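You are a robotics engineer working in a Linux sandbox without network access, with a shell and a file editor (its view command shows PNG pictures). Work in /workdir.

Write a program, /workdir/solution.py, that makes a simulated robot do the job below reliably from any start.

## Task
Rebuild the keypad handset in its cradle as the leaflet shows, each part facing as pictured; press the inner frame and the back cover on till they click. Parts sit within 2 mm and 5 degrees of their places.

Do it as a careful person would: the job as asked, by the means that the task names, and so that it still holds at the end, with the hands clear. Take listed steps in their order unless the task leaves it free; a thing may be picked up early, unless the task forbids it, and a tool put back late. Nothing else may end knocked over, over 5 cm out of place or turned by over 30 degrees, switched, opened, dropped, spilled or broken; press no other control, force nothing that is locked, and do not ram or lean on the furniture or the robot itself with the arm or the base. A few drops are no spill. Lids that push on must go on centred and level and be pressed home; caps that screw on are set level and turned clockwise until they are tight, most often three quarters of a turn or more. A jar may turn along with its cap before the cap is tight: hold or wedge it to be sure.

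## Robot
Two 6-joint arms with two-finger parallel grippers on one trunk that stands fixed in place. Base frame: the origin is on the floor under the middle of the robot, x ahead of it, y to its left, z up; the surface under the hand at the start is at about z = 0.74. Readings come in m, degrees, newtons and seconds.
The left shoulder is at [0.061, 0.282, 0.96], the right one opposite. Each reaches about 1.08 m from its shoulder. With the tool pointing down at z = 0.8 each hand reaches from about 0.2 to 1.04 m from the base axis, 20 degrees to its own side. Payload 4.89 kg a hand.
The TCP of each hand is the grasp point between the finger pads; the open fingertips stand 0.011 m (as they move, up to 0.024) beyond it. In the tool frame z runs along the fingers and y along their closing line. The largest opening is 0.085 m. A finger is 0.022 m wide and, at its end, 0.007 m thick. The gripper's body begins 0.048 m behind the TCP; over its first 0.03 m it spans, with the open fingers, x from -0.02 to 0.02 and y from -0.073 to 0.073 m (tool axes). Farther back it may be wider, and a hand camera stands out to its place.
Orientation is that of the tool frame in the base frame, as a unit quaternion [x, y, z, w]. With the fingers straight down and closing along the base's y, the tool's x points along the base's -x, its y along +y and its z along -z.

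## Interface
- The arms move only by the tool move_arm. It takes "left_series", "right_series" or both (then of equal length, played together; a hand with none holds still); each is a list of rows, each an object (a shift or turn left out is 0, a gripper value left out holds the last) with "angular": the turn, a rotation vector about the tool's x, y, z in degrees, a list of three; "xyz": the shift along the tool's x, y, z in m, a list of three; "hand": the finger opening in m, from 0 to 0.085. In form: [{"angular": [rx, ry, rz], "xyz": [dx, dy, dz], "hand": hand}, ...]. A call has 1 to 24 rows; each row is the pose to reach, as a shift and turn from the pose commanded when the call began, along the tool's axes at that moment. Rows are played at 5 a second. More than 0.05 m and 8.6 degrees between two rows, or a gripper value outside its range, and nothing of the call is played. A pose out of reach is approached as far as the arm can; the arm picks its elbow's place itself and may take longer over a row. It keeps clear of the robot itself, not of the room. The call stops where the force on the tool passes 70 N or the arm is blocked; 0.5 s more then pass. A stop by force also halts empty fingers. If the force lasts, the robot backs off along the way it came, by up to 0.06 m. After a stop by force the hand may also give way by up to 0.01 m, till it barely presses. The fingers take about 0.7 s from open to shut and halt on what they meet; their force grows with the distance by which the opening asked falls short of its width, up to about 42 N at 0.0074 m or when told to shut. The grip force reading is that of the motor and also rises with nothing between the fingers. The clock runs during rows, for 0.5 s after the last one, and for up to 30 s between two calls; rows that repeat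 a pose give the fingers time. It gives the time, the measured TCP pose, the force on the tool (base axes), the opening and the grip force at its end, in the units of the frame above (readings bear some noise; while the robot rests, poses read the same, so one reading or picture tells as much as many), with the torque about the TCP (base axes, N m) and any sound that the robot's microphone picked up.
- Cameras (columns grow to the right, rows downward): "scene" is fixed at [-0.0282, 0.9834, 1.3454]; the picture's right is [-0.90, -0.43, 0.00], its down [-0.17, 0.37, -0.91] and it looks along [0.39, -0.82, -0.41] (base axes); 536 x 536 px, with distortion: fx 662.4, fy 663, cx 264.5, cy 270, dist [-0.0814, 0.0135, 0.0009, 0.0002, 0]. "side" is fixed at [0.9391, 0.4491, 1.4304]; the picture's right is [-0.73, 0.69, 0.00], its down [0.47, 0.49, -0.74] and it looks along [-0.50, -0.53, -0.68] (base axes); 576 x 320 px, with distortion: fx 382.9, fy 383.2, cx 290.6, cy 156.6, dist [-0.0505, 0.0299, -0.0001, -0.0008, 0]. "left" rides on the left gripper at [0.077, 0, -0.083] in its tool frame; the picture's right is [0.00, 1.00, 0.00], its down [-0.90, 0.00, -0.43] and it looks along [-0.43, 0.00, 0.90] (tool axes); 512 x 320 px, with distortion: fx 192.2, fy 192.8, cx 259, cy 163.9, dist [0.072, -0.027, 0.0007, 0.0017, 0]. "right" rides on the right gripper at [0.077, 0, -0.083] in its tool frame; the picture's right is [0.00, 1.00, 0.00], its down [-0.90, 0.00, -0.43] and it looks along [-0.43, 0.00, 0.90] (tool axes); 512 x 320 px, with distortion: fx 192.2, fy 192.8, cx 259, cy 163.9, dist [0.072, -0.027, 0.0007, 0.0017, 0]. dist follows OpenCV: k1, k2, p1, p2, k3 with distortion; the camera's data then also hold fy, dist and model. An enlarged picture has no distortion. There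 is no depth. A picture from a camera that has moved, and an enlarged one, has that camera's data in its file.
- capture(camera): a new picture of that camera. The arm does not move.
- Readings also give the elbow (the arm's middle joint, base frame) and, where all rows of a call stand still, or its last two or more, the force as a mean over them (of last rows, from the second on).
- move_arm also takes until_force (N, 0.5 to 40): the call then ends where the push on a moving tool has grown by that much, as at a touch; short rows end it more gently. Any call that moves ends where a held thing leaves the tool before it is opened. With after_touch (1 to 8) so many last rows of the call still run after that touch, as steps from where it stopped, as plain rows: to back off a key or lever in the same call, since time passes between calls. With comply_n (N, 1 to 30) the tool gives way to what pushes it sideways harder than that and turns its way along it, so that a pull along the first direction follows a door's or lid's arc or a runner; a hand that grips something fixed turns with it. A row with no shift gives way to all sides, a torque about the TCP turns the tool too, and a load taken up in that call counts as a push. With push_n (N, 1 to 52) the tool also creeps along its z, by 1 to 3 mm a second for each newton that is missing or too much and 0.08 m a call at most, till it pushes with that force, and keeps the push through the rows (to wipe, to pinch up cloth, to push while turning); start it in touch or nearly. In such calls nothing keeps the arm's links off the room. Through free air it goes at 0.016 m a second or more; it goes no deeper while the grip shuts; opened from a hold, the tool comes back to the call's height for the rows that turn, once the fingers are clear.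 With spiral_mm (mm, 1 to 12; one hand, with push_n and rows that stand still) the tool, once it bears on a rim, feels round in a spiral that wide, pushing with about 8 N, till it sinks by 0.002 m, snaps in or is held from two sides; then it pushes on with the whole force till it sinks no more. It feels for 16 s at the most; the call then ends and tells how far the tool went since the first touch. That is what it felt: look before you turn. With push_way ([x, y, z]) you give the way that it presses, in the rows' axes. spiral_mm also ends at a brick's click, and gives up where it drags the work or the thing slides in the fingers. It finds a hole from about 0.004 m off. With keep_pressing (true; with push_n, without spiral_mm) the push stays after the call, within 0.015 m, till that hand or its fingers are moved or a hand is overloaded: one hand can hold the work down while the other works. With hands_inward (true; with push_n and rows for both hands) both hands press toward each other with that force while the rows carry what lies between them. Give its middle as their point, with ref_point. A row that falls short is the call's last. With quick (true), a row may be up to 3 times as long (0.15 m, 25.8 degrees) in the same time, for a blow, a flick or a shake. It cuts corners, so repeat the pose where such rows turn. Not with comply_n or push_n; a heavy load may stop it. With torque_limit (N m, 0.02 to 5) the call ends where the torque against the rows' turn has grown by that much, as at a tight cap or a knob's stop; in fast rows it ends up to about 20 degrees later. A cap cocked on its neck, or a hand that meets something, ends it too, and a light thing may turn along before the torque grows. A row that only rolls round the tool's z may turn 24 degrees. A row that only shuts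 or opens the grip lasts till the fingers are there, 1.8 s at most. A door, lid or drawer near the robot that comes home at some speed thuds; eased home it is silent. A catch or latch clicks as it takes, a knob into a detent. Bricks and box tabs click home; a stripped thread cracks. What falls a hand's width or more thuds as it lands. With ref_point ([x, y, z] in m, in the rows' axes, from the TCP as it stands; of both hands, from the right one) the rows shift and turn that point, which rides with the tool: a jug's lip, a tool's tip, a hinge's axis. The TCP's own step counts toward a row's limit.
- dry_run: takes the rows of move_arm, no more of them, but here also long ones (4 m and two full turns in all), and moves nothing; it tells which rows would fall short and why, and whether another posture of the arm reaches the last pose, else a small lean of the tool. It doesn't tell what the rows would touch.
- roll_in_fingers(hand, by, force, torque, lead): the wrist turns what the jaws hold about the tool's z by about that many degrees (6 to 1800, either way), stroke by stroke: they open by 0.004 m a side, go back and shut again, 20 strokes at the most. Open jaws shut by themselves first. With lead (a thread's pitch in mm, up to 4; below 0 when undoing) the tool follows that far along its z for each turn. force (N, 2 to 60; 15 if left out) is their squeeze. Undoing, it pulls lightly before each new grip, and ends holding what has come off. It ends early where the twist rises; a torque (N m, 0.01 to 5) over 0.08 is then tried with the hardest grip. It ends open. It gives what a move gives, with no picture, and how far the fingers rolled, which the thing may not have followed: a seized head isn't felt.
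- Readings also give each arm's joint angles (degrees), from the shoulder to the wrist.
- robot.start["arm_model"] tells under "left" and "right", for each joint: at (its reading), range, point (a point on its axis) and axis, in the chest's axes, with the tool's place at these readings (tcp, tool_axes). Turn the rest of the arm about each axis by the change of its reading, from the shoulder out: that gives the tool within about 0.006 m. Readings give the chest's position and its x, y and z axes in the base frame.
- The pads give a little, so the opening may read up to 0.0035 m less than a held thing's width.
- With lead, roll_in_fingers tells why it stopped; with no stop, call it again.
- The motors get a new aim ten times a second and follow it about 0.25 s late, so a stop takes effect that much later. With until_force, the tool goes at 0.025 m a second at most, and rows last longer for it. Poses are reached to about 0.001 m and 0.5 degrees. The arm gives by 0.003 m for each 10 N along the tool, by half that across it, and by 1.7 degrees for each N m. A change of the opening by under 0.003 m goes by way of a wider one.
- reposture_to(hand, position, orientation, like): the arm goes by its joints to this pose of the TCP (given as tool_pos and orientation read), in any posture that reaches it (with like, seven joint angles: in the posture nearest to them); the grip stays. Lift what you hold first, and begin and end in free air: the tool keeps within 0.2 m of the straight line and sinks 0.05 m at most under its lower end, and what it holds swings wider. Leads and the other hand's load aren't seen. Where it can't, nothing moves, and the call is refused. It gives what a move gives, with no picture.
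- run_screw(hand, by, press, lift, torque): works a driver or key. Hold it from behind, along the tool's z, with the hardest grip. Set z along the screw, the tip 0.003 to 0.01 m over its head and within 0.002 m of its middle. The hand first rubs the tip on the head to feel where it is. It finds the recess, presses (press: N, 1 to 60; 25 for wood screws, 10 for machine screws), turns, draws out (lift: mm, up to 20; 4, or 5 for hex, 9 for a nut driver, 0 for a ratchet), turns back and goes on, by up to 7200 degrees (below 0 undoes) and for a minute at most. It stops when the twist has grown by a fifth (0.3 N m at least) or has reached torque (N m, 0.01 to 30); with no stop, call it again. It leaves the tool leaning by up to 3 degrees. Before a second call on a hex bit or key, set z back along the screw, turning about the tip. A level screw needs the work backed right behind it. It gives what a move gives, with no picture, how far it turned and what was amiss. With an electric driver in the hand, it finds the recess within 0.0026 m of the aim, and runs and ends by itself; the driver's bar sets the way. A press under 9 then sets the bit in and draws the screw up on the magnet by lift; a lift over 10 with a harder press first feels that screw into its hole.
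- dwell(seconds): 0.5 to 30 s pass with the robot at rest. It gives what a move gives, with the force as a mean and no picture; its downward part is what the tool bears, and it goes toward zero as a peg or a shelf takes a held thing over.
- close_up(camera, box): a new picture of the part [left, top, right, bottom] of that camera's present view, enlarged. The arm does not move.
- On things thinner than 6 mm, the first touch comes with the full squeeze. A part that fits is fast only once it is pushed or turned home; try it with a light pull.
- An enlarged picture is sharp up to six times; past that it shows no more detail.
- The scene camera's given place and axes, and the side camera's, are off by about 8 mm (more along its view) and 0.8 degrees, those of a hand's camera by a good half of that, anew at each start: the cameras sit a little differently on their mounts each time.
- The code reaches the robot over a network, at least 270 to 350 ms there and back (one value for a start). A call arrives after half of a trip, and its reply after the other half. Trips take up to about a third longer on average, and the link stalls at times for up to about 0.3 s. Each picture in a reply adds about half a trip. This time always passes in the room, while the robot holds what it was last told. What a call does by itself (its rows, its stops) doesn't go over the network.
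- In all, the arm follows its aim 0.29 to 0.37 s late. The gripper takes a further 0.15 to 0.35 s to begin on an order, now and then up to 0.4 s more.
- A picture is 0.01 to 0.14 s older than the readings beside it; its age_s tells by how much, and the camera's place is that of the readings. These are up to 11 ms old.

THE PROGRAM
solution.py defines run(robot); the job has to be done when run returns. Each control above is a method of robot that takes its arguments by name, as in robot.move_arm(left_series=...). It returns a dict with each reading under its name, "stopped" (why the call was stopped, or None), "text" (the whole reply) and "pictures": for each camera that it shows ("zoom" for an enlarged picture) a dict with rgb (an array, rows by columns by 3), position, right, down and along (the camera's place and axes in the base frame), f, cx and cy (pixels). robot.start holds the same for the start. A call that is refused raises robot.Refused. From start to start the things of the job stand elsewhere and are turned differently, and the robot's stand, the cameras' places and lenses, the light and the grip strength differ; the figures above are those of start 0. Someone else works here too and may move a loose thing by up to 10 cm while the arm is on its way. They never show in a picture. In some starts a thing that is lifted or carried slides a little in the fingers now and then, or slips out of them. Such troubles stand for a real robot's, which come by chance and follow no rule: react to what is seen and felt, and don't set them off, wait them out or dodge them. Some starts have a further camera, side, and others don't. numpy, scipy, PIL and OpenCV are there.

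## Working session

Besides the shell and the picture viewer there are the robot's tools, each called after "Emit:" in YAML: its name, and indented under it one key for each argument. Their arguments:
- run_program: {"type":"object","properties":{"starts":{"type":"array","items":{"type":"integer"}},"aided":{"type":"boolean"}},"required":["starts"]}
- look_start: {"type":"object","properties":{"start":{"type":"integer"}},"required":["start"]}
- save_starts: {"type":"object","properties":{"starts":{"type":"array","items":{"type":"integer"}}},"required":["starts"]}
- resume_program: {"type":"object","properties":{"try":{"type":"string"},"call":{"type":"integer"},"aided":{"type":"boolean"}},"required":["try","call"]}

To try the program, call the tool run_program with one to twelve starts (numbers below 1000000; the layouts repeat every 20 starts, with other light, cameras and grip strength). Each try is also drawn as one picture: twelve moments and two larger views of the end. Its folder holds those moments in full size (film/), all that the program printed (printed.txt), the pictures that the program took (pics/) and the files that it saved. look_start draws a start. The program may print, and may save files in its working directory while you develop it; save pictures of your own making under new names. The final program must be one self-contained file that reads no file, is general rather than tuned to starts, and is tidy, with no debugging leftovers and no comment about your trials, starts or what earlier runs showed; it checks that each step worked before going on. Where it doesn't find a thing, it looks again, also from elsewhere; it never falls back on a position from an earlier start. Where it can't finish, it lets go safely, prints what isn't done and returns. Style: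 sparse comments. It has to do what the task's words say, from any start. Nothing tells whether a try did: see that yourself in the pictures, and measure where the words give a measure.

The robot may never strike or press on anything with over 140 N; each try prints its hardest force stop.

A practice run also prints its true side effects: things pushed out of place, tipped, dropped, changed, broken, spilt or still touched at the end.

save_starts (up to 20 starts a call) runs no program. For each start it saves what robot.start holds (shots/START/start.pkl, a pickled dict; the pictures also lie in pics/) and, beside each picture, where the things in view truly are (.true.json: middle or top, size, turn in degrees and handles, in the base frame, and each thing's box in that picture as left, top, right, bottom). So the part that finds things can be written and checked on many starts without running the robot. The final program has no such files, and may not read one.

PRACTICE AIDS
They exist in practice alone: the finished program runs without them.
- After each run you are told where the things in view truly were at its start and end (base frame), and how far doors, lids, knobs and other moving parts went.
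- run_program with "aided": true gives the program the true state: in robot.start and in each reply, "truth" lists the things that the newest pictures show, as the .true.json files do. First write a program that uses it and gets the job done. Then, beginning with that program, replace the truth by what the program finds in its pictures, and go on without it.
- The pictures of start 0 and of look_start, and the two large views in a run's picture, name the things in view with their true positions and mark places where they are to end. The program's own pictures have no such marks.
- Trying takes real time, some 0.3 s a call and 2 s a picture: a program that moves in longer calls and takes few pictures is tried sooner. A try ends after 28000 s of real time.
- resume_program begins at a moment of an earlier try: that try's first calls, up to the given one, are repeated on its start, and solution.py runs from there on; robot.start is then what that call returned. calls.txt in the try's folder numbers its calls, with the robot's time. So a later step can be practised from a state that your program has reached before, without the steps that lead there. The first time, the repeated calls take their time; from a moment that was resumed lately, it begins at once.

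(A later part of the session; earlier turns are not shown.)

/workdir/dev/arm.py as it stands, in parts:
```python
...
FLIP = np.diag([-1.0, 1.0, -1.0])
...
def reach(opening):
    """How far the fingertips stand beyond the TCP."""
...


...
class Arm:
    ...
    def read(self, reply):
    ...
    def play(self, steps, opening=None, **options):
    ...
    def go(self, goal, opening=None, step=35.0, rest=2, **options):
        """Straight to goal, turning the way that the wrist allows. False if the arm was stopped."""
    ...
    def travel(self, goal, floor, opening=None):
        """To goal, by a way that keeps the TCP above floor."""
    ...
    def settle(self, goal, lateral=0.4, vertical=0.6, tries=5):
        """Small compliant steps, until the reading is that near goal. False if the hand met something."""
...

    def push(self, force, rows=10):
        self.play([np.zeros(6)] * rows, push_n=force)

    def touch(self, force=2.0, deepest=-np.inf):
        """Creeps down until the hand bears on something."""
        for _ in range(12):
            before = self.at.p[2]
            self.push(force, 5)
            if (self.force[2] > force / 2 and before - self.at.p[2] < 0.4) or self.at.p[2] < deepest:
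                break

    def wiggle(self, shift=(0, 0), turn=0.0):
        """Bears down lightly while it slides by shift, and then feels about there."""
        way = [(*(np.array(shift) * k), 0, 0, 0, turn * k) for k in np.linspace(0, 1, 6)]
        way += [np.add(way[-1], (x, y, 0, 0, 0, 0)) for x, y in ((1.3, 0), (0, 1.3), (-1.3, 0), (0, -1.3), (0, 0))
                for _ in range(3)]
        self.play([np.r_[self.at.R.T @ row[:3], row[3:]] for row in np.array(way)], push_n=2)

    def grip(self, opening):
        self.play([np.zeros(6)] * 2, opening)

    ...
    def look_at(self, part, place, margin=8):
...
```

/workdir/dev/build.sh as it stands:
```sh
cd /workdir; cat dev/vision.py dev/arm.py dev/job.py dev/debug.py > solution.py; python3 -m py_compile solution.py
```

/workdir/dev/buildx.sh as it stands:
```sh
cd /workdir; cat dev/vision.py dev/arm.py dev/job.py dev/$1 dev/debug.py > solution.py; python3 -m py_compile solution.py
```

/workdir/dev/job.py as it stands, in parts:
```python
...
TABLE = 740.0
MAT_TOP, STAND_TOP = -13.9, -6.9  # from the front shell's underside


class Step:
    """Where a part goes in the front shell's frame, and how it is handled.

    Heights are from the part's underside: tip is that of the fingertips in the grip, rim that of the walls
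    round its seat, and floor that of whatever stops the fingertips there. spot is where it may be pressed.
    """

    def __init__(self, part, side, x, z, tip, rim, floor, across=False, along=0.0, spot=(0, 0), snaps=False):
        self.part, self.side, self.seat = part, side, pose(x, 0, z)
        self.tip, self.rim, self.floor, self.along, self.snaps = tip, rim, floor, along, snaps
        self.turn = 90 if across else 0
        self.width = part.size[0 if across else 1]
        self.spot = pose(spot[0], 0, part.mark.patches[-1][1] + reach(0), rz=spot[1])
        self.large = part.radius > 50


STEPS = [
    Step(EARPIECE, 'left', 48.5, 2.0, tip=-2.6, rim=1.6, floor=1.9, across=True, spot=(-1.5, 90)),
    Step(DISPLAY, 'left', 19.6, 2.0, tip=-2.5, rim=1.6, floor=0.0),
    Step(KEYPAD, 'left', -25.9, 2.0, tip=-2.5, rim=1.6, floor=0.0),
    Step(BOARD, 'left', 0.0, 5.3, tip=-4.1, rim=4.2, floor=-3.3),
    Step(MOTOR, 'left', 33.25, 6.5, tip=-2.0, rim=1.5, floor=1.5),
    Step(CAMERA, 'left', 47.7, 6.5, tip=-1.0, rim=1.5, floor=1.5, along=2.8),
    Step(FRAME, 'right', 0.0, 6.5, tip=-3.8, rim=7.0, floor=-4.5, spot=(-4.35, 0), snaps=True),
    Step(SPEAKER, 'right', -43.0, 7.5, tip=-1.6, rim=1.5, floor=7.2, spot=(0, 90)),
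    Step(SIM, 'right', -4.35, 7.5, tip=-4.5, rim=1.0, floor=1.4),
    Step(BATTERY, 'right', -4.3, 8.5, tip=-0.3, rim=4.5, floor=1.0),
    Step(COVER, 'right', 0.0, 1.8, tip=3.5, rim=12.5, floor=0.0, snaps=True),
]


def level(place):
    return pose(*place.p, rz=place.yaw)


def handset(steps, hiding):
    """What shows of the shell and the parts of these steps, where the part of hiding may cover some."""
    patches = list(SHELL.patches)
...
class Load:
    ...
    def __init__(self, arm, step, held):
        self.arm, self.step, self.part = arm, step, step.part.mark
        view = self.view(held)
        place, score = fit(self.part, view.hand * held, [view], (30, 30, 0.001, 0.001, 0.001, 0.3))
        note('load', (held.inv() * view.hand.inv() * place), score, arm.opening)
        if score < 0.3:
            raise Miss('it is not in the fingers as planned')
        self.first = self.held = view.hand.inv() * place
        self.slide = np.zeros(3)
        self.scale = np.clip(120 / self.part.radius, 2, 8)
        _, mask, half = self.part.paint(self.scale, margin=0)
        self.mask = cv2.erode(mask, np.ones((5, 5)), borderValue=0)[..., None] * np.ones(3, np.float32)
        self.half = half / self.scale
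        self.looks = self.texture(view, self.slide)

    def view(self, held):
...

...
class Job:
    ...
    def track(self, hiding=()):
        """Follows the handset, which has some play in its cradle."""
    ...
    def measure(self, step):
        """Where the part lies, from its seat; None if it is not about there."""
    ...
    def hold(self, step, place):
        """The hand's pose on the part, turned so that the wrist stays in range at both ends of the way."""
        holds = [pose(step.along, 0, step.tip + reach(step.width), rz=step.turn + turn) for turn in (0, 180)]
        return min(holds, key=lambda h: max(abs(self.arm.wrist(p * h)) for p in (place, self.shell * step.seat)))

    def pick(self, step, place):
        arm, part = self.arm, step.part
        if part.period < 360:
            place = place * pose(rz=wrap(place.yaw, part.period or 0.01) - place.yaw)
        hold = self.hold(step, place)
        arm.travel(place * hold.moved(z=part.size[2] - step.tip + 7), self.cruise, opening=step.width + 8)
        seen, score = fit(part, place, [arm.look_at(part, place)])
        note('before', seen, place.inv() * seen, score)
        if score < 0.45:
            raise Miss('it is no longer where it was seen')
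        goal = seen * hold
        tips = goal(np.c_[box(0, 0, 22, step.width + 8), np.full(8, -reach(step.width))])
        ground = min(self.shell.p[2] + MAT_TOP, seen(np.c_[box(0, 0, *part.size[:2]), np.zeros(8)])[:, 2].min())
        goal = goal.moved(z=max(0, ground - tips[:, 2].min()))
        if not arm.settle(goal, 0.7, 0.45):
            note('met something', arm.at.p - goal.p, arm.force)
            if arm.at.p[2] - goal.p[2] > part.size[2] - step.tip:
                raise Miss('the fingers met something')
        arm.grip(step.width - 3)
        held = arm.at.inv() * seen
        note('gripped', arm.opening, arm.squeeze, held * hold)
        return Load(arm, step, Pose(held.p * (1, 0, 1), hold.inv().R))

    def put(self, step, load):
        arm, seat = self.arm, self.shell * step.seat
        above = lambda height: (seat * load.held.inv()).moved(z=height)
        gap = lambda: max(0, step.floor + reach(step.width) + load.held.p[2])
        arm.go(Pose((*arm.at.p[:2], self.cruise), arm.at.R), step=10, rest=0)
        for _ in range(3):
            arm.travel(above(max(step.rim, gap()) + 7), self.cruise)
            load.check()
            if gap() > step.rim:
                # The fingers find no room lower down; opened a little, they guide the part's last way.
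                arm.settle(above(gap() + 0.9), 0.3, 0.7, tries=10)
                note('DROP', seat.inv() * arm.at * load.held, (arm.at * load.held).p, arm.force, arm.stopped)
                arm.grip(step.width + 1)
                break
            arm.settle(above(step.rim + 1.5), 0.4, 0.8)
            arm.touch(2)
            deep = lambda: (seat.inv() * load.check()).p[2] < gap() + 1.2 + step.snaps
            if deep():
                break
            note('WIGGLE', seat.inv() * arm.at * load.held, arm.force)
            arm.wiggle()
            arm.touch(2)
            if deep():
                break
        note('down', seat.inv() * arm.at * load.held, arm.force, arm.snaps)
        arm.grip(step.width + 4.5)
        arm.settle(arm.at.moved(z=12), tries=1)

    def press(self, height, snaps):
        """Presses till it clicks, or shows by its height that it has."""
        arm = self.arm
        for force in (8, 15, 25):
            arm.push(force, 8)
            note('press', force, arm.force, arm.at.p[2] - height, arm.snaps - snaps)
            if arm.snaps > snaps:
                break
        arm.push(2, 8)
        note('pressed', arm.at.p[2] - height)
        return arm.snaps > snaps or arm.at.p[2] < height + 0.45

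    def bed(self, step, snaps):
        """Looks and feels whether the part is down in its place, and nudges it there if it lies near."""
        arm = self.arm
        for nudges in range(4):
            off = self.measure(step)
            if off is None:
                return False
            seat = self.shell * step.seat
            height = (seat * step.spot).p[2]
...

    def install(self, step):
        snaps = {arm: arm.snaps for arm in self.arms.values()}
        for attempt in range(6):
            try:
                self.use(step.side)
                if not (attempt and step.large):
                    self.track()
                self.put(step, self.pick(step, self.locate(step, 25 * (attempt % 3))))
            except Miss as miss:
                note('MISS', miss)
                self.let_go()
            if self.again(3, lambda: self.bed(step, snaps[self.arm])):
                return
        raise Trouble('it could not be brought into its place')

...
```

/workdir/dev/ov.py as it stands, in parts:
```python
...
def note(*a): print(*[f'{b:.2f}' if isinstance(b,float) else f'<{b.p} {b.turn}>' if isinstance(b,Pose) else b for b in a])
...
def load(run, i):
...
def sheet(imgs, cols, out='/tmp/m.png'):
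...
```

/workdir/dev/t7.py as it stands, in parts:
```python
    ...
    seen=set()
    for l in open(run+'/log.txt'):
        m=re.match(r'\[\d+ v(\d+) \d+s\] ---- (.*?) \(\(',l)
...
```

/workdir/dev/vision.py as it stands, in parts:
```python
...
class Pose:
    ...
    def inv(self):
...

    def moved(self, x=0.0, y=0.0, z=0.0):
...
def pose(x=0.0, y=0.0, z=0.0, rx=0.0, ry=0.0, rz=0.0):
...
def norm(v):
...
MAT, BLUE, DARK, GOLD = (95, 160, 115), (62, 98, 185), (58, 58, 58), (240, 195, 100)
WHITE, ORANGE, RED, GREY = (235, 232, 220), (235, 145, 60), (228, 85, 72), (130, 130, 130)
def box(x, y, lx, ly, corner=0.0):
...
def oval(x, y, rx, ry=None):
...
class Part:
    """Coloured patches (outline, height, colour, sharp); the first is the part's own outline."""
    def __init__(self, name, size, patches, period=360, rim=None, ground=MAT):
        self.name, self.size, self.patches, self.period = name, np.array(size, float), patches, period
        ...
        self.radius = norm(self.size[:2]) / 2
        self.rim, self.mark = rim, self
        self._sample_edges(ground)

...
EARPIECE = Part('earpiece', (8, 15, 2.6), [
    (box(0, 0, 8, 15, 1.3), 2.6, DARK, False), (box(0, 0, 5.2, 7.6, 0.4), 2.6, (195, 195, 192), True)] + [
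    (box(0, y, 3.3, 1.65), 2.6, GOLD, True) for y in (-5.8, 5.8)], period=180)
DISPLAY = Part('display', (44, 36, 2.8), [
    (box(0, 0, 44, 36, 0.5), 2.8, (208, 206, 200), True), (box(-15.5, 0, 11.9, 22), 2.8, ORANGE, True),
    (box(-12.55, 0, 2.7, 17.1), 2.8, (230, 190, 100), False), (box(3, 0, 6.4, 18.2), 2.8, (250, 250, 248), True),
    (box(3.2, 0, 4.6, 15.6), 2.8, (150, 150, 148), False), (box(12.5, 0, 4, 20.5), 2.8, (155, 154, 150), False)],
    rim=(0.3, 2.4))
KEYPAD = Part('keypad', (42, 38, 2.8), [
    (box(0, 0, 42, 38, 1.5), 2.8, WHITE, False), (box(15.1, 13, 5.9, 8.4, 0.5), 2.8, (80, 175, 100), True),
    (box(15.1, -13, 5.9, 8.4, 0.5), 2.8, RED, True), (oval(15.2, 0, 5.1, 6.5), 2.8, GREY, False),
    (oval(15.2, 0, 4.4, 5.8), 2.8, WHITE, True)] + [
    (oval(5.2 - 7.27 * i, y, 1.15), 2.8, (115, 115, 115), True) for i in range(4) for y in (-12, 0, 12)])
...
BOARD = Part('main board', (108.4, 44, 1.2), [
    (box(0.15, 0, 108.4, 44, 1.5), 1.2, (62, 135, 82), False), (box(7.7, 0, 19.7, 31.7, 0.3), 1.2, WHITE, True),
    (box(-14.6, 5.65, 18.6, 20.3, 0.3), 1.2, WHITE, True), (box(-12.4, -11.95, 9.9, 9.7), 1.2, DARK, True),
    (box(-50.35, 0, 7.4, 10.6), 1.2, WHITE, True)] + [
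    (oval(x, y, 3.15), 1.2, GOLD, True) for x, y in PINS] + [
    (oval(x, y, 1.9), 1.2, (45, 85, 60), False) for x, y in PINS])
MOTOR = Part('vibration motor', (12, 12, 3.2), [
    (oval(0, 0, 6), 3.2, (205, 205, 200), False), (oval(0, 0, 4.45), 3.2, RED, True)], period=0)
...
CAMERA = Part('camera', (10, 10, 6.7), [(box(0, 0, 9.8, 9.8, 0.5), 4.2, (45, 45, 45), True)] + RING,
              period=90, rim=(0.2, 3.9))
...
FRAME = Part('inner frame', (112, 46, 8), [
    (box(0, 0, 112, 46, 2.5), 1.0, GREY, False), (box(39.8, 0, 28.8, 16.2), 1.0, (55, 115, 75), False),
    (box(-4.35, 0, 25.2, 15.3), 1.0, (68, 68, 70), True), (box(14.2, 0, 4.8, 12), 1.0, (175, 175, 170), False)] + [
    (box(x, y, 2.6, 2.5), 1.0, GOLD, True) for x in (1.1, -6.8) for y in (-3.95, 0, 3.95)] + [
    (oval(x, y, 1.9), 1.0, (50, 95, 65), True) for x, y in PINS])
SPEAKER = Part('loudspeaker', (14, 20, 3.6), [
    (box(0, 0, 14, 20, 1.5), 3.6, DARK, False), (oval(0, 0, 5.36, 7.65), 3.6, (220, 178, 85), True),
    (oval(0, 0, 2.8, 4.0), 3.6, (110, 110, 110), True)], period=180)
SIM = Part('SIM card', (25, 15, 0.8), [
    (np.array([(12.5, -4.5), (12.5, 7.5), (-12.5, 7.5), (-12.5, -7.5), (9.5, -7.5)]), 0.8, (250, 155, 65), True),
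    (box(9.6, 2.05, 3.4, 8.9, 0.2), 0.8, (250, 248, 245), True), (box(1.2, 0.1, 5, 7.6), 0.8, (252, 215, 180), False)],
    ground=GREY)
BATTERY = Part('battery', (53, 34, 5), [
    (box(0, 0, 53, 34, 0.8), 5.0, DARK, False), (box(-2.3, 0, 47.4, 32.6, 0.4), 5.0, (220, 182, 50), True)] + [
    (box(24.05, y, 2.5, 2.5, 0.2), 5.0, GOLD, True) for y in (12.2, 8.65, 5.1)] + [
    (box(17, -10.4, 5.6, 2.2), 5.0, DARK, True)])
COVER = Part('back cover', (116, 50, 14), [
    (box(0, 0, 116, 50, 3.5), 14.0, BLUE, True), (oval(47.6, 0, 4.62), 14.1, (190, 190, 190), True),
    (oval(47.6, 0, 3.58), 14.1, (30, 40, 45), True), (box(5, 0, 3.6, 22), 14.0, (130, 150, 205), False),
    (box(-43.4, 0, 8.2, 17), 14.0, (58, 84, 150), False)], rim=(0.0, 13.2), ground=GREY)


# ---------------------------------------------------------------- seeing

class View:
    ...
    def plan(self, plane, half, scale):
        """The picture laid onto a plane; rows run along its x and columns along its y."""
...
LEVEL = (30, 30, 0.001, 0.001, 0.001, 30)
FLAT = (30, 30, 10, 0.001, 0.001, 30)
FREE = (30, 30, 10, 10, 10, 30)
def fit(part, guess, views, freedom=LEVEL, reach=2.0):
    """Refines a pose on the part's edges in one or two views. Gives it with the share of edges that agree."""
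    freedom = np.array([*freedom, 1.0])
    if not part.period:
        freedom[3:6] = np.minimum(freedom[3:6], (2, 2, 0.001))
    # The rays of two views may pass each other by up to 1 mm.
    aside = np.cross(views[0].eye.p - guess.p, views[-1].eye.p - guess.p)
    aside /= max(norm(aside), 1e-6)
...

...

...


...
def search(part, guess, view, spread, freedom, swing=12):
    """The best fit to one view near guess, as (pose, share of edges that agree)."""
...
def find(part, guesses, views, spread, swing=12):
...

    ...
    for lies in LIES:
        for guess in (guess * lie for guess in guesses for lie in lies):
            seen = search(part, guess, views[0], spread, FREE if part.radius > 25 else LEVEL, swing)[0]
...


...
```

View /tmp/m.png

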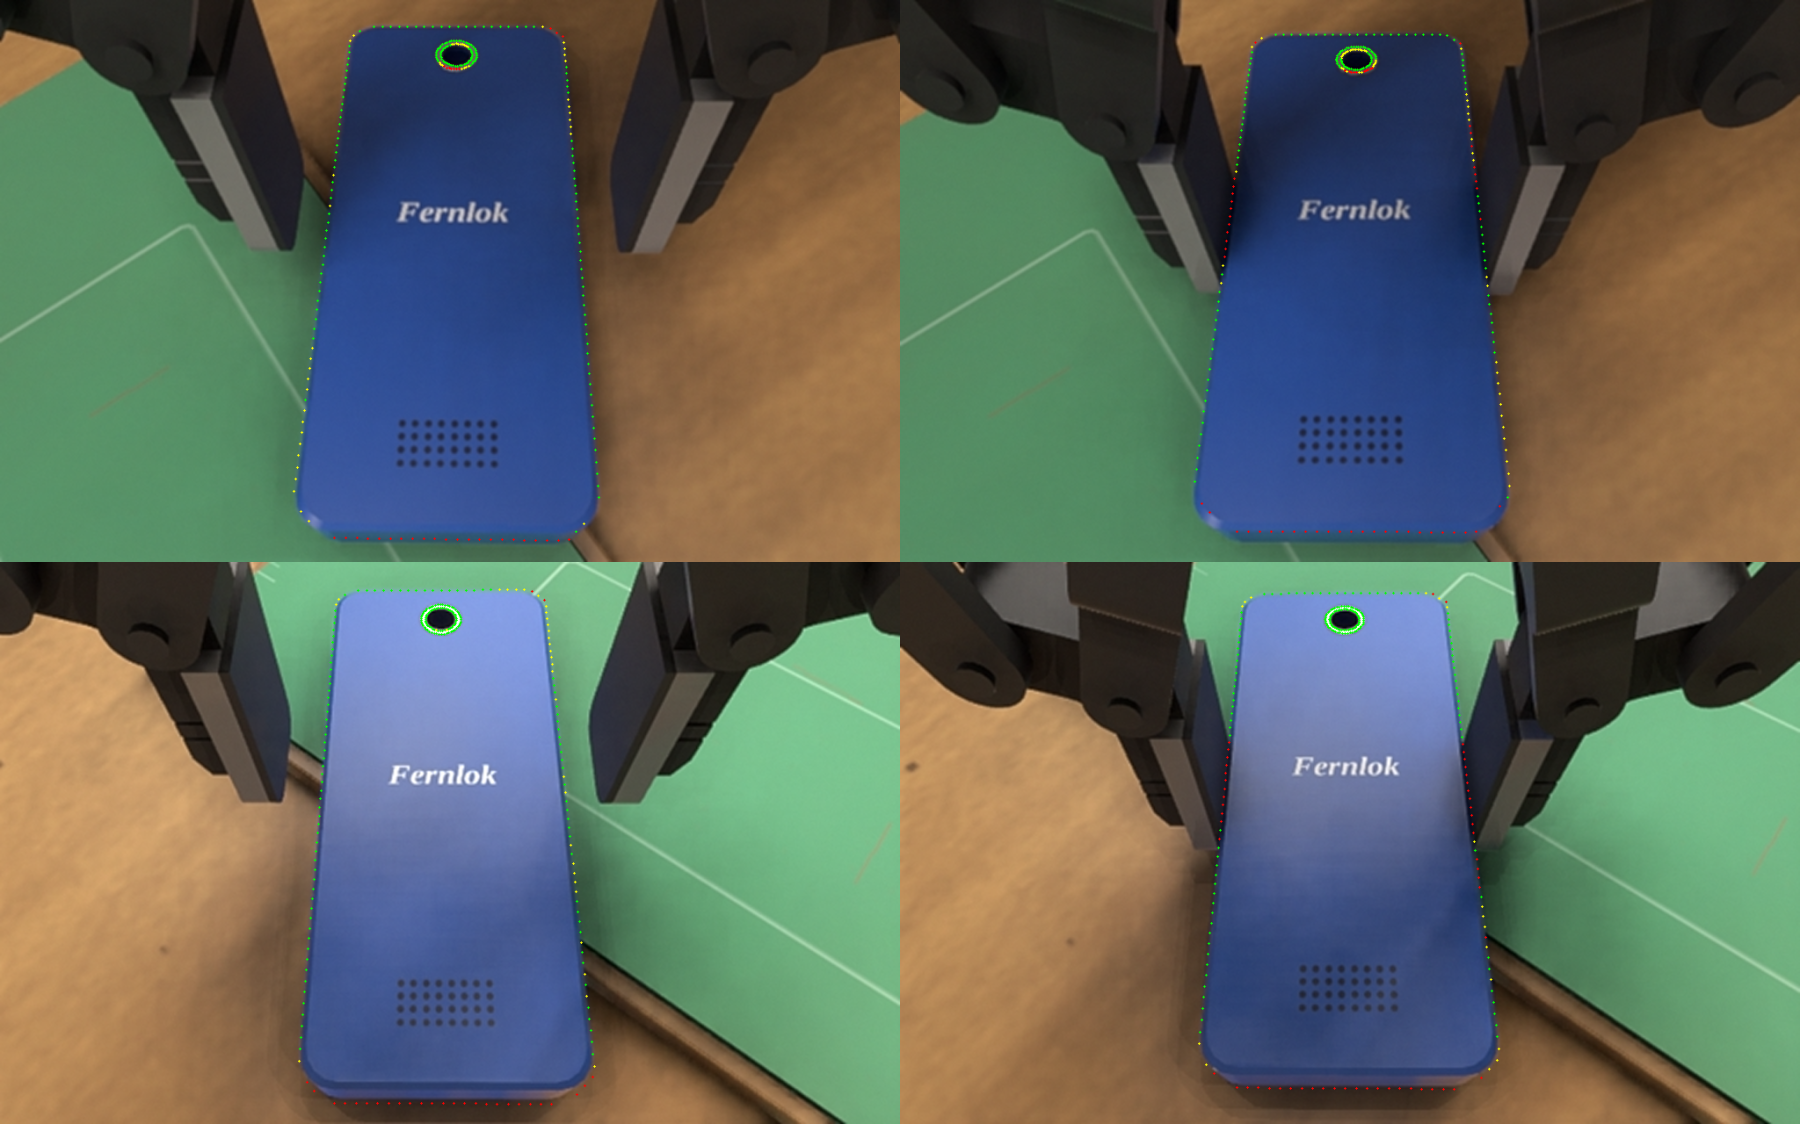

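```bash
cd /workdir; cat > /tmp/t.py <<'E'
exec(open('/workdir/dev/ov.py').read())
from scipy import ndimage as ni
ims=[]
for s,i,p,yaw in ((2,115,(412.5,-50,763.8),-0.3),(8,115,(513,50.26,763.8),0.16),(12,124,(413.2,49.6,764.9),0),(14,121,(413.4,50.45,764.87),-0.4),(15,124,(412.6,50.2,764.87),-0.77),(16,116,(413.6,49.6,765.0),0.06)):
  pts=[]
  for j in (i-1,i):
    v=load(f'/workdir/runs/020_start{s}',j)
    pl=pose(*p,rz=yaw)
    img,ins=v.plan(pl*pose(-43,0,14),(7,11),12)
    g=img.sum(-1); g=ni.gaussian_filter(g,2)-ni.gaussian_filter(g,15)
    lab,n=ni.label(g<g.min()*0.45)
    c=np.array(ni.center_of_mass(-g,lab,range(1,n+1)))/12-(7,11)
    ring,sc=fit(Part('r',(10,10,14),[(box(47.6,0,20,20),14.0,BLUE,False)]+COVER.patches[1:3],ground=BLUE),pl,[v],(30,30,.001,.001,.001,.001))
    xs=np.sort(c[:,0]); ys=np.sort(c[:,1])
    if n==32: print(s,j,n,'rows',xs.reshape(4,8).mean(1)-43,'cols',ys.reshape(8,4).mean(1),'ring',(pl.inv()*ring).p[:2]+(47.6,0),round(sc,2), 'eye',pl.inv()(v.eye.p))
    else: print(s,j,n,ins.mean())
    ims.append(img[::-1,::-1,::-1].astype(np.uint8))
sheet(ims,6)
E
python3 /tmp/t.py
```

```text
2 114 32 rows [-46.59 -44.21 -41.91 -39.59] cols [-7.73 -5.41 -3.19 -1.    1.31  3.52  5.82  8.06] ring [48.12 -0.28] 0.48 eye [-73.45   2.18 143.48]
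2 115 32 rows [-46.7  -44.33 -42.02 -39.69] cols [-7.95 -5.64 -3.39 -1.22  1.09  3.32  5.62  7.86] ring [47.55  0.03] 0.49 eye [-26.77   1.43 144.06]
8 114 32 rows [-46.7  -44.32 -42.02 -39.7 ] cols [-7.95 -5.63 -3.41 -1.22  1.09  3.31  5.6   7.85] ring [47.83 -0.07] 0.71 eye [-71.32   4.68 155.34]
8 115 32 rows [-46.82 -44.45 -42.13 -39.8 ] cols [-7.96 -5.63 -3.42 -1.2   1.1   3.31  5.63  7.86] ring [47.89 -0.01] 0.8 eye [-26.28   2.51 157.83]
12 123 32 rows [-46.77 -44.4  -42.08 -39.75] cols [-7.66 -5.33 -3.14 -0.92  1.37  3.6   5.9   8.12] ring [48.04  0.22] 0.95 eye [-78.77  -1.61 157.64]
12 124 32 rows [-46.93 -44.58 -42.27 -39.94] cols [-7.83 -5.5  -3.3  -1.09  1.21  3.42  5.72  7.94] ring [47.69  0.04] 0.96 eye [-33.5   -2.58 157.93]
14 120 32 rows [-46.58 -44.22 -41.91 -39.59] cols [-7.73 -5.41 -3.22 -1.    1.32  3.51  5.82  8.04] ring [47.95  0.09] 0.89 eye [-78.43  -0.77 153.91]
14 121 32 rows [-46.73 -44.36 -42.05 -39.73] cols [-7.8  -5.5  -3.28 -1.07  1.23  3.44  5.75  7.97] ring [47.84  0.07] 0.82 eye [-33.9   -1.37 153.53]
15 123 32 rows [-46.4  -44.04 -41.73 -39.4 ] cols [-7.69 -5.37 -3.15 -0.92  1.37  3.58  5.89  8.12] ring [47.63  0.46] 0.52 eye [-74.99   0.75 148.58]
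15 124 32 rows [-46.72 -44.34 -42.02 -39.69] cols [-7.86 -5.5  -3.3  -1.09  1.22  3.45  5.75  7.98] ring [47.57  0.37] 0.49 eye [-29.81   1.71 148.59]
16 115 32 rows [-46.63 -44.29 -41.97 -39.65] cols [-7.8  -5.5  -3.28 -1.08  1.21  3.44  5.74  7.95] ring [48.18 -0.09] 0.89 eye [-84.52  -2.06 154.59]
16 116 32 rows [-46.47 -44.12 -41.8  -39.48] cols [-7.92 -5.59 -3.39 -1.17  1.11  3.32  5.63  7.86] ring [48.06  0.09] 0.77 eye [-38.58  -0.96 153.35]
```

View /tmp/m.png

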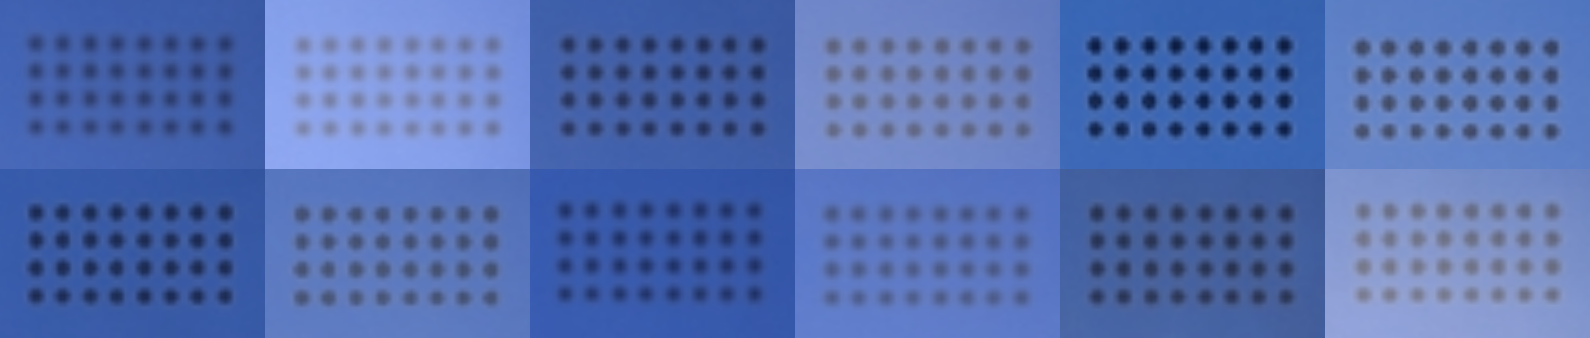

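```bash
cd /workdir; python3 - <<'E'
s=open('/workdir/dev/vision.py').read()
old=s[s.index("COVER = Part("):s.index("# ---------------------------------------------------------------- seeing")]
new='''COVER = Part('back cover', (116, 50, 14), [
    (box(0, 0, 116, 50, 3.5), 14.0, BLUE, True), (oval(47.65, 0, 4.62), 14.1, (190, 190, 190), True),
    (oval(47.65, 0, 3.58), 14.1, (30, 40, 45), True), (box(5, 0, 3.6, 22), 14.0, (130, 150, 205), False)] + [
    (box(-46.8 + 2.333 * i, 2.25 * j - 7.875, 1.25, 1.25), 14.0, (45, 60, 115), True)
    for i in range(4) for j in range(8)], rim=(0.0, 13.2), ground=GREY)


'''
open('/workdir/dev/vision.py','w').write(s.replace(old,new))
E
cat > /tmp/t.py <<'E'
exec(open('/workdir/dev/ov.py').read())
import re
print(len(COVER.points),(COVER.owner>3).sum())
rng=np.random.default_rng(0)
for s in (2,6,8,11,12,14,15,16):
    run=f'/workdir/runs/020_start{s}'
    L=open(run+'/log.txt').read(); L=L[L.index('---- back cover'):]
    m=re.search(r'v(\d+) \d+s\] find back cover \d+ <\[(.*?)\] \[(.*?)\]>',L)
    i=int(m[1]); g=pose(*map(float,m[2].split()),*map(float,m[3].split()))
    views=[load(run,i-1),load(run,i)]
    pl,sc=fit(COVER,g,views,FREE); note(s,'two',pl,sc)
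    for k in (1,2):
        v=load(run,i+k)
        q,sc=fit(COVER,pl,[v],(30,30,2,2,2,30)); note('    view',k,pl.inv()*q,sc)
        out=[]
        for dx,dy in ((1,0),(-1,0),(1.5,0),(-1.5,0),(0,1),(0,-1.5)):
            r,sc=fit(COVER,q*pose(dx,dy),[v],(30,30,2,2,2,30)); out.append(f'{(q.inv()*r).p[:2].round(1)}{sc:.2f}')
        print('       ',*out)
E
python3 /tmp/t.py
```

```text
447 192
2 two <[ 344.94 -334.01  748.17] [ 0.8   0.22 86.45]> 0.78
    view 1 <[ 0.2  -0.34 -0.22] [-0.51  0.21 -0.08]> 0.92
        [-0. -0.]0.91 [-0. -0.]0.91 [ 1.8 -0. ]0.76 [-1.9 -0.1]0.65 [ 0. -0.]0.91 [ 0.  -0.8]0.62
    view 2 <[ 0.42  0.07 -0.54] [-0.41 -0.02 -0.18]> 0.77
        [ 0. -0.]0.77 [ 0. -0.]0.77 [ 1.6 -0. ]0.68 [-2.4 -0. ]0.58 [ 0. -0.]0.77 [ 0.1 -0.8]0.62
6 two <[ 631.28 -280.31  746.26] [  6.9    2.68 -34.7 ]> 0.86
    view 1 <[ 0.25 -0.02  0.06] [ 0.31 -0.39 -0.03]> 0.91
        [0. 0.]0.90 [0. 0.]0.91 [1.9 0.1]0.74 [-1.9 -0.1]0.69 [-0. -0.]0.91 [ 0.4 -0.7]0.64
    view 2 <[ 0.27 -0.31  0.52] [-0.45 -0.77  0.21]> 0.81
        [-0. -0.]0.81 [-0. -0.]0.81 [2.  0.2]0.68 [-2.  -0.1]0.63 [-0. -0.]0.81 [ 0.2 -0.7]0.58
8 two <[ 471.28 -262.14  748.37] [  0.82   0.85 128.08]> 0.92
    view 1 <[-0.41 -0.62 -0.84] [-0.56  0.48  0.02]> 0.97
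        [ 0. -0.]0.97 [ 0. -0.]0.97 [ 1.8 -0.1]0.77 [-1.8  0.1]0.69 [ 0. -0.]0.97 [-0.1 -0.8]0.69
    view 2 <[-0.2  -1.03 -0.49] [-0.67  0.27 -0.05]> 0.88
        [-0. -0.]0.88 [ 0. -0.]0.88 [ 1.9 -0.1]0.70 [-2.  -0.1]0.62 [-0. -0.]0.88 [-0.  -0.9]0.71
11 two <[ 506.79 -271.65  748.03] [   0.17    1.04 -123.77]> 0.82
    view 1 <[-0.24  0.18 -0.32] [ 0.46 -0.9  -0.11]> 0.83
        [0. 0.]0.83 [0. 0.]0.83 [ 1.9 -0. ]0.67 [-2.1  0.2]0.62 [0. 0.]0.83 [ 0.4 -0.6]0.62
    view 2 <[-0.31  0.05 -0.07] [ 0.29 -0.99 -0.09]> 0.78
        [0. 0.]0.78 [0. 0.]0.78 [2.  0.1]0.66 [-2.   0.1]0.57 [0. 0.]0.78 [ 0.7 -0.5]0.62
12 two <[ 400.59 -282.79  746.41] [  2.7   -7.73 142.8 ]> 0.88
    view 1 <[-0.21 -0.35 -0.27] [-0.55 -0.12  0.04]> 0.85
        [ 0. -0.]0.85 [ 0. -0.]0.85 [ 0.6 -0.1]0.74 [-0.6  0. ]0.70 [ 0. -0.]0.85 [ 0. -0.]0.85
    view 2 <[ 0.02 -0.86 -0.02] [-0.45 -0.31  0.15]> 0.86
        [-0. -0.]0.86 [-0. -0.]0.86 [ 0.4 -0.1]0.69 [-0.5  0. ]0.65 [-0. -0.]0.86 [-0.1 -1.4]0.66
14 two <[ 433.22 -228.18  747.95] [  0.01   0.45 176.43]> 0.87
    view 1 <[-0.35 -0.3  -0.46] [-0.33  0.22 -0.02]> 0.82
        [-0. -0.]0.82 [-0. -0.]0.82 [ 0.3 -0.3]0.73 [-0.4  0.2]0.66 [0. 0.]0.82 [ 0.  -1.3]0.65
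    view 2 <[-0.4  -0.   -0.19] [-0.2   0.23 -0.05]> 0.86
        [-0. -0.]0.87 [-0. -0.]0.86 [ 0.4 -0.1]0.69 [-0.4  0. ]0.64 [-0. -0.]0.86 [ 0.1 -1.3]0.72
15 two <[ 374.91 -227.98  748.36] [  -0.83   -0.59 -179.17]> 0.81
    view 1 <[-0.3  -0.11 -0.56] [ 0.04  0.51 -0.09]> 0.81
        [-0. -0.]0.80 [-0. -0.]0.80 [ 0.3 -0.3]0.68 [-0.4  0.2]0.63 [-0. -0.]0.80 [-0.1 -1.5]0.63
    view 2 <[-0.47 -0.16 -0.8 ] [-0.09  0.59 -0.09]> 0.82
        [0. 0.]0.82 [-0. -0.]0.82 [ 0.4 -0. ]0.65 [-0.3  0. ]0.60 [-0.  0.]0.82 [-0.  -1.4]0.67
16 two <[ 453.04 -221.09  747.65] [-0.24 -0.07  7.11]> 0.91
    view 1 <[ 0.01 -0.12 -0.11] [ 0.16 -0.13 -0.04]> 0.87
        [-0. -0.]0.87 [0. 0.]0.87 [2.2 0.3]0.75 [-2.4 -0.5]0.70 [0.2 0.1]0.87 [ 0.1 -0.7]0.70
    view 2 <[ 0.24 -0.78 -0.18] [ 0.26 -0.23  0.16]> 0.87
        [-0.  0.]0.87 [0. 0.]0.87 [1.8 0.1]0.74 [-2.1 -0. ]0.63 [0. 0.]0.87 [ 0.  -0.8]0.68
```

```bash
cd /workdir; python3 - <<'E'
import re,glob
for d in sorted(glob.glob('runs/020_start*')):
    part=None; out=[]
    for l in open(d+'/log.txt'):
        m=re.search(r'---- (.*?) \(\(',l)
        if m: part=m[1]
        m=re.search(r'(in hand|SLID) \[(.*?)\] (\S+) (\S+)',l)
        if m:
            s=[float(v) for v in m[2].split()]
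            if max(map(abs,s))>0.35: out.append(f'{part[:5]}{s}')
    print(d[-7:],*out[:6])
E
grep -B3 -A1 -hE "SLID <\[.{10,14}-(1|2|3|4)\.[0-9]+\]" runs/018_start*/log.txt runs/017_start*/log.txt | grep -E "SLID|gripped" | cut -c1-110; grep -lE "SLID <\[.{10,14}-(1|2|3|4)\.[0-9]+\]" runs/018_start*/log.txt runs/017_start*/log.txt; grep -B4 "left the tool" runs/01[78]_start*/log.txt | grep -E "left the|gripped" | cut -c1-190
```

```text
start11 earpi[-0.07, 0.05, 0.51] vibra[0.05, 0.71, 0.06] louds[-0.05, 0.11, 0.37]
start12 vibra[-0.14, 0.23, 0.67] back [0.14, -0.29, -0.54] back [0.38, -0.34, -0.46]
start13
start14 earpi[-0.02, 0.01, 0.46]
start15 earpi[-0.04, 0.05, 0.56] inner[-0.11, 0.08, -0.4] louds[0.01, 0.59, 0.28]
start16 earpi[-0.09, 0.04, 0.9] louds[-0.1, 0.12, 0.61]
start17 earpi[-0.14, 0.21, 0.58]
_start2 earpi[0.05, -0.12, 0.38] vibra[-0.02, 0.04, -0.36] back [0.03, 0.1, 0.39]
_start6 earpi[0.1, -0.22, 0.57] camer[0.08, -0.09, 0.43] back [-0.09, -0.03, -4.36] back [-0.11, -0.01, -4.38] back [-0.07, -0.03, -4.48] back [-0.13, 0.14, -7.95]
_start7 earpi[-0.23, 0.3, 0.81] camer[0.13, -0.2, -0.39] inner[-0.11, 0.13, 0.85]
_start8 earpi[-0.1, 0.08, 0.65]
_start9 earpi[-0.01, -0.02, 0.6]
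[88 v30 146s] SLID <[ 0.01  0.03 -1.85] [0.24 0.2  0.11]> 1.00
[110 v38 176s] SLID <[-0.2  -0.01 -2.22] [-0.22  0.12  0.04]> 1.00
[131 v44 208s] SLID <[0.01 0.97 2.98] [-13.46   0.03  -0.03]> 0.48
[133 v45 210s] SLID <[-0.01 -0.63 -1.24] [-1.41  0.02  0.01]> 0.48
[137 v47 216s] SLID <[ 0.   -0.06 -0.13] [-0.2   0.02  0.02]> 0.49
[140 v48 220s] SLID <[-0.01  0.55 -1.66] [15.27  0.    0.03]> 0.99
[378 v112 578s] gripped 49.90 7.00 <[ 0.26 -0.63 -0.22] [-0.21 -0.27  0.19]>
[383 v114 584s] SLID <[ 0.49 -0.05 -4.72] [ 0.24  0.32 -0.08]> 0.76
runs/018_start12/log.txt
runs/018_start15/log.txt
runs/018_start18/log.txt
runs/017_start9/log.txt
runs/017_start11/log.txt-[75 v23 143s] gripped 36.10 10.20 <[ 0.49  0.31 -0.11] [0.   0.   0.34]>
runs/017_start11/log.txt:[79 v24 149s]    >> (stopped in row 1 (left hand): the held thing left the tool; the commanded pose is now the measured one)
runs/017_start12/log.txt-[77 v23 140s] gripped 36.10 8.80 <[-0.37  0.37 -0.41] [0.   0.11 0.39]>
runs/017_start12/log.txt:[79 v24 142s]    >> (stopped in row 4 (left hand): the held thing left the tool; the commanded pose is now the measured one)
runs/017_start8/log.txt-[106 v31 180s] gripped 38.60 7.60 <[-0.24  0.2   0.47] [ 0.11 -0.    0.35]>
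runs/017_start8/log.txt:[109 v32 184s]    >> (stopped in row 3 (left hand): the held thing left the tool; the commanded pose is now the measured one)
runs/017_start9/log.txt-[227 v67 355s] gripped 45.20 3.90 <[ 0.25  0.19 -1.87] [-0.34 -0.11  0.14]>
runs/017_start9/log.txt:[229 v68 357s]    >> (stopped in row 4 (right hand): the held thing left the tool; the commanded pose is now the measured one)
runs/017_start9/log.txt-[276 v80 430s] gripped 14.80 7.40 <[ 0.38 -0.27 -0.33] [0.   0.11 0.06]>
runs/017_start9/log.txt:[278 v81 434s]    >> (stopped in row 4 (right hand): the held thing left the tool; the commanded pose is now the measured one)
runs/018_start15/log.txt:[112 v38 181s]    >> (stopped in row 3 (left hand): the held thing left the tool; the commanded pose is now the measured one)
```

```bash
cd /workdir; python3 - <<'E'
def sub(path, pairs):
    s=open(path).read()
    for a,b in pairs:
        assert s.count(a)==1,(a,s.count(a))
        s=s.replace(a,b)
    open(path,'w').write(s)

sub('/workdir/dev/vision.py',[
("        self.rim, self.mark = rim, self\n","        self.rim, self.mark, self.starts = rim, self, [pose()]\n"),
("rim=(0.0, 13.2), ground=GREY)\n","rim=(0.0, 13.2), ground=GREY)\n# A fit may catch on the wrong row of its grille's holes.\nCOVER.starts += [pose(x, y) for x, y in ((2, 0), (-2, 0), (0, 1.6), (0, -1.6))]\n"),
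('''    """Refines a pose on the part's edges in one or two views. Gives it with the share of edges that agree."""
''','''    """Refines a pose on the part's edges in one or two views. Gives it with the share of edges that agree."""
    return max((refine(part, guess * start, views, freedom, reach) for start in part.starts), key=lambda f: f[1])


def refine(part, guess, views, freedom, reach):
'''),
("for guess in (guess * lie for guess in guesses for lie in lies):","for guess in (guess * lie for guess in guesses for lie in lies if part.period or not lie.tilt):"),
])

sub('/workdir/dev/arm.py',[
('''    def push(self, force, rows=10):
        self.play([np.zeros(6)] * rows, push_n=force)
''','''    def push(self, force, way):
        """Bears down with force along a way of sideways shifts."""
        steps = [np.r_[self.at.R.T @ (x, y, 0), 0, 0, 0] for x, y in way]
        self.play(steps, push_n=force, push_way=(FLIP @ -self.at.R[2]).tolist())
'''),
("            self.push(force, 5)\n","            self.push(force, np.zeros((5, 2)))\n"),
(open('/workdir/dev/arm.py').read().split("    def wiggle(")[1].split("    def grip(")[0].join(["    def wiggle(",""]),
'''    def wiggle(self):
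        self.push(2, np.repeat([(0, 0), (1.3, 0), (0, 1.3), (-1.3, 0), (0, -1.3), (0, 0)], 3, axis=0))

'''),
])

s=open('/workdir/dev/job.py').read()
sub('/workdir/dev/job.py',[
(s[s.index("class Step:"):s.index("def level(")],'''class Step:
    """Where a part goes in the front shell's frame, and how it is handled.

    Heights are from the part's underside: tip is that of the fingertips in the grip, rim that of the walls
    round its seat, and floor that of whatever stops the fingertips there. spot is where it may be pressed.
    A hand that leans holds with the corners of its fingers, which fit between walls that stand close.
    """

    def __init__(self, part, side, x, z, tip, rim, floor, across=False, along=0.0, lean=0, spot=(0, 0), snaps=False):
        self.part, self.side, self.seat = part, side, pose(x, 0, z)
        self.tip, self.rim, self.floor, self.snaps = tip, rim, floor, snaps
        self.width = part.size[0 if across else 1]
        self.holds = [pose(along, 0, tip + FINGER / 2 * np.sin(np.radians(lean)), rz=90 * across + turn)
                      * pose(ry=lean) * pose(z=reach(self.width)) for turn in (0, 180)]
        self.spot = pose(spot[0], 0, part.mark.patches[-1][1] + reach(0), rz=spot[1])
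        self.large, self.thin = part.radius > 50, part.size[2] < 1

    def lowest_tip(self, hand):
        return hand(np.c_[box(0, 0, FINGER, self.width + 8), np.full(8, -reach(self.width))])[:, 2].min()


STEPS = [
    Step(EARPIECE, 'left', 48.5, 2.0, tip=-2.6, rim=1.6, floor=1.9, across=True, spot=(-1.5, 90)),
    Step(DISPLAY, 'left', 19.6, 2.0, tip=-2.5, rim=1.6, floor=0.0),
    Step(KEYPAD, 'left', -25.9, 2.0, tip=-2.5, rim=1.6, floor=0.0),
    Step(BOARD, 'left', 0.0, 5.3, tip=-4.1, rim=4.2, floor=-3.3),
    Step(MOTOR, 'left', 33.25, 6.5, tip=-2.0, rim=1.5, floor=1.5),
    Step(CAMERA, 'left', 47.7, 6.5, tip=-1.0, rim=1.5, floor=1.5, along=2.8),
    Step(FRAME, 'right', 0.0, 6.5, tip=-3.8, rim=7.0, floor=-4.5, spot=(-4.35, 0), snaps=True),
    Step(SPEAKER, 'right', -43.0, 7.5, tip=-1.5, rim=1.5, floor=1.3, along=-7.7, lean=30, spot=(0, 90)),
    Step(SIM, 'right', -4.35, 7.5, tip=-4.5, rim=1.4, floor=1.2),
    Step(BATTERY, 'right', -4.3, 8.85, tip=-0.3, rim=4.5, floor=0.65),
    Step(COVER, 'right', 0.0, 1.8, tip=3.5, rim=12.5, floor=0.0, snaps=True),
]


'''),
("MAT_TOP, STAND_TOP = -13.9, -6.9  # from the front shell's underside\n","MAT_TOP, STAND_TOP = -13.9, -6.9  # from the front shell's underside\nFINGER = 22.0\n"),
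("        place, score = fit(self.part, view.hand * held, [view], (30, 30, 0.001, 0.001, 0.001, 0.3))\n",
 "        give = 1.0 if step.large else 0.001\n        place, score = fit(self.part, view.hand * held, [view], (30, 30, give, 0.001, give, 0.3))\n"),
('''        holds = [pose(step.along, 0, step.tip + reach(step.width), rz=step.turn + turn) for turn in (0, 180)]
        return min(holds, key''','''        return min(step.holds, key'''),
("        seen, score = fit(part, place, [arm.look_at(part, place)])\n",
 "        seen, score = fit(part, place, [arm.look_at(part, place)], NEAR if step.large else LEVEL)\n"),
('''        tips = goal(np.c_[box(0, 0, 22, step.width + 8), np.full(8, -reach(step.width))])
''',''),
("ground - tips[:, 2].min()","ground - step.lowest_tip(goal)"),
('''        held = arm.at.inv() * seen
        note('gripped', arm.opening, arm.squeeze, held * hold)
''','''        held = arm.at.inv() * seen
        note('gripped', arm.opening, arm.squeeze, held * hold)
'''),
("max(0, step.floor + reach(step.width) + load.held.p[2])","max(0, step.floor - step.lowest_tip(load.held.inv()))"),
('''                # The fingers find no room lower down; opened a little, they guide the part's last way.
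''','''                # The fingers find no room lower down, so the part falls the last few millimetres.
'''),
('''                arm.grip(step.width + 1)
''',''),
("            arm.push(force, 8)\n","            arm.push(force, np.zeros((8, 2)))\n"),
("        arm.push(2, 8)\n","        arm.push(2, np.zeros((8, 2)))\n"),
(s[s.index("    def bed("):s.index("    def install(")],'''    def seated(self, step, off, snaps, slack):
        """Whether the part looks and feels to be down in its place. One with catches is pressed home."""
        arm, seat = self.arm, self.shell * step.seat
        if np.abs(off.p[:2]).max() > (5 if step.large else 1.6) or abs(off.yaw) > 4 or off.tilt > 3 + 5 * slack:
            return False
        height = (seat * step.spot).p[2]
        spot = level(seat * off) * step.spot * pose(rz=0 if arm.sign > 0 or not step.spot.yaw else 180)
        arm.travel(spot.moved(z=10), self.cruise, opening=0)
        arm.settle(spot.moved(z=3), 0.7, 1, tries=2)
        arm.touch(2.5, height - 2)
        home = -1.5 < arm.at.p[2] - height < 0.6 + slack + 1.3 * step.snaps
        note('FEEL' if home else 'HIGH', step.part.name, arm.at.p[2] - height, arm.force)
        if home and step.snaps:
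            home = self.press(height, snaps)
        arm.go(arm.at.moved(z=15), step=5, rest=0)
        return home

    def shift(self, step, off):
        """Closes the fingers on the seat's middle line to square the part, and slides it along into place."""
        arm, seat = self.arm, self.shell * step.seat
        hold = self.hold(step, seat).moved(z=max(0, step.floor + 0.4 - step.tip))
        along = hold.R[:2, 0] / norm(hold.R[:2, 0])
        along = along * (along @ off.p[:2])
        start = seat * pose(*along) * hold
        room = 2 * norm(off.p[:2] - along) + FINGER * abs(np.sin(np.radians(off.yaw))) + 5
        arm.travel(start.moved(z=step.rim + 8), self.cruise, opening=step.width + room)
        arm.settle(start.moved(z=2 * step.thin), 0.5, 0.45)
        if step.thin:
            arm.touch(2)
        arm.grip(step.width - 1.2)
        note('SHIFT', step.part.name, arm.at.p - start.p, arm.force, arm.opening, arm.squeeze)
        goal = Pose((*(seat * hold).p[:2], arm.at.p[2]), start.R)
        if step.thin:
            arm.push(1, np.outer(np.minimum(np.arange(1, 9) / 6, 1), (goal.p - arm.at.p)[:2]))
        else:
            arm.settle(goal, 0.3, 0.7)
        self.release(step)

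    def bed(self, step, snaps):
        """Sees to it that a part that lies at its seat gets all the way in."""
        for attempt in range(5):
            off = self.measure(step)
            if off is None:
                return False
            if self.seated(step, off, snaps, 0.1 * attempt):
                return True
            if step.large and attempt == 2:
                return False
            try:
                self.shift(step, off)
            except Miss as miss:
                note('MISS', miss)
                self.release(step)
            if not step.large:
                self.track([step])
        return False

'''),
('''        arm.grip(step.width + 4.5)
        arm.settle(arm.at.moved(z=12), tries=1)

''','''        self.release(step)

    def release(self, step):
        self.arm.grip(step.width + 4.5)
        self.arm.settle(self.arm.at.moved(z=12), tries=1)

'''),
])
sub('/workdir/dev/vision.py',[("FLAT = (","NEAR = (30, 30, 1, 1, 1, 30)\nFLAT = (")])
E
sh dev/build.sh; python3 -m pyflakes solution.py 2>/dev/null | head
```

```text
(no output)
```

```bash
cd /workdir; cat > dev/e7.py <<'E'

_put = Job.put
_tried = set()
def _put2(self, step, load):
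    rng = np.random.default_rng(int(abs(self.robot.start['left_tool_pos'][0]) * 1e4) + STEPS.index(step))
    seat = step.seat
    if step not in _tried and rng.random() < 0.6:
        a, r = rng.uniform(0, 6.28), rng.uniform(1.8, 3.5)
        step.seat = seat * pose(r * np.cos(a), r * np.sin(a), 0 if step.large else 1, rz=rng.uniform(-1, 1) * (2 if step.large else 8))
        note('SABOTAGE', step.part.name, seat.inv() * step.seat)
    _tried.add(step)
    try:
        _put(self, step, load)
    finally:
        step.seat = seat
Job.put = _put2
E
sh dev/buildx.sh e7.py
```

```text
(no output)
```

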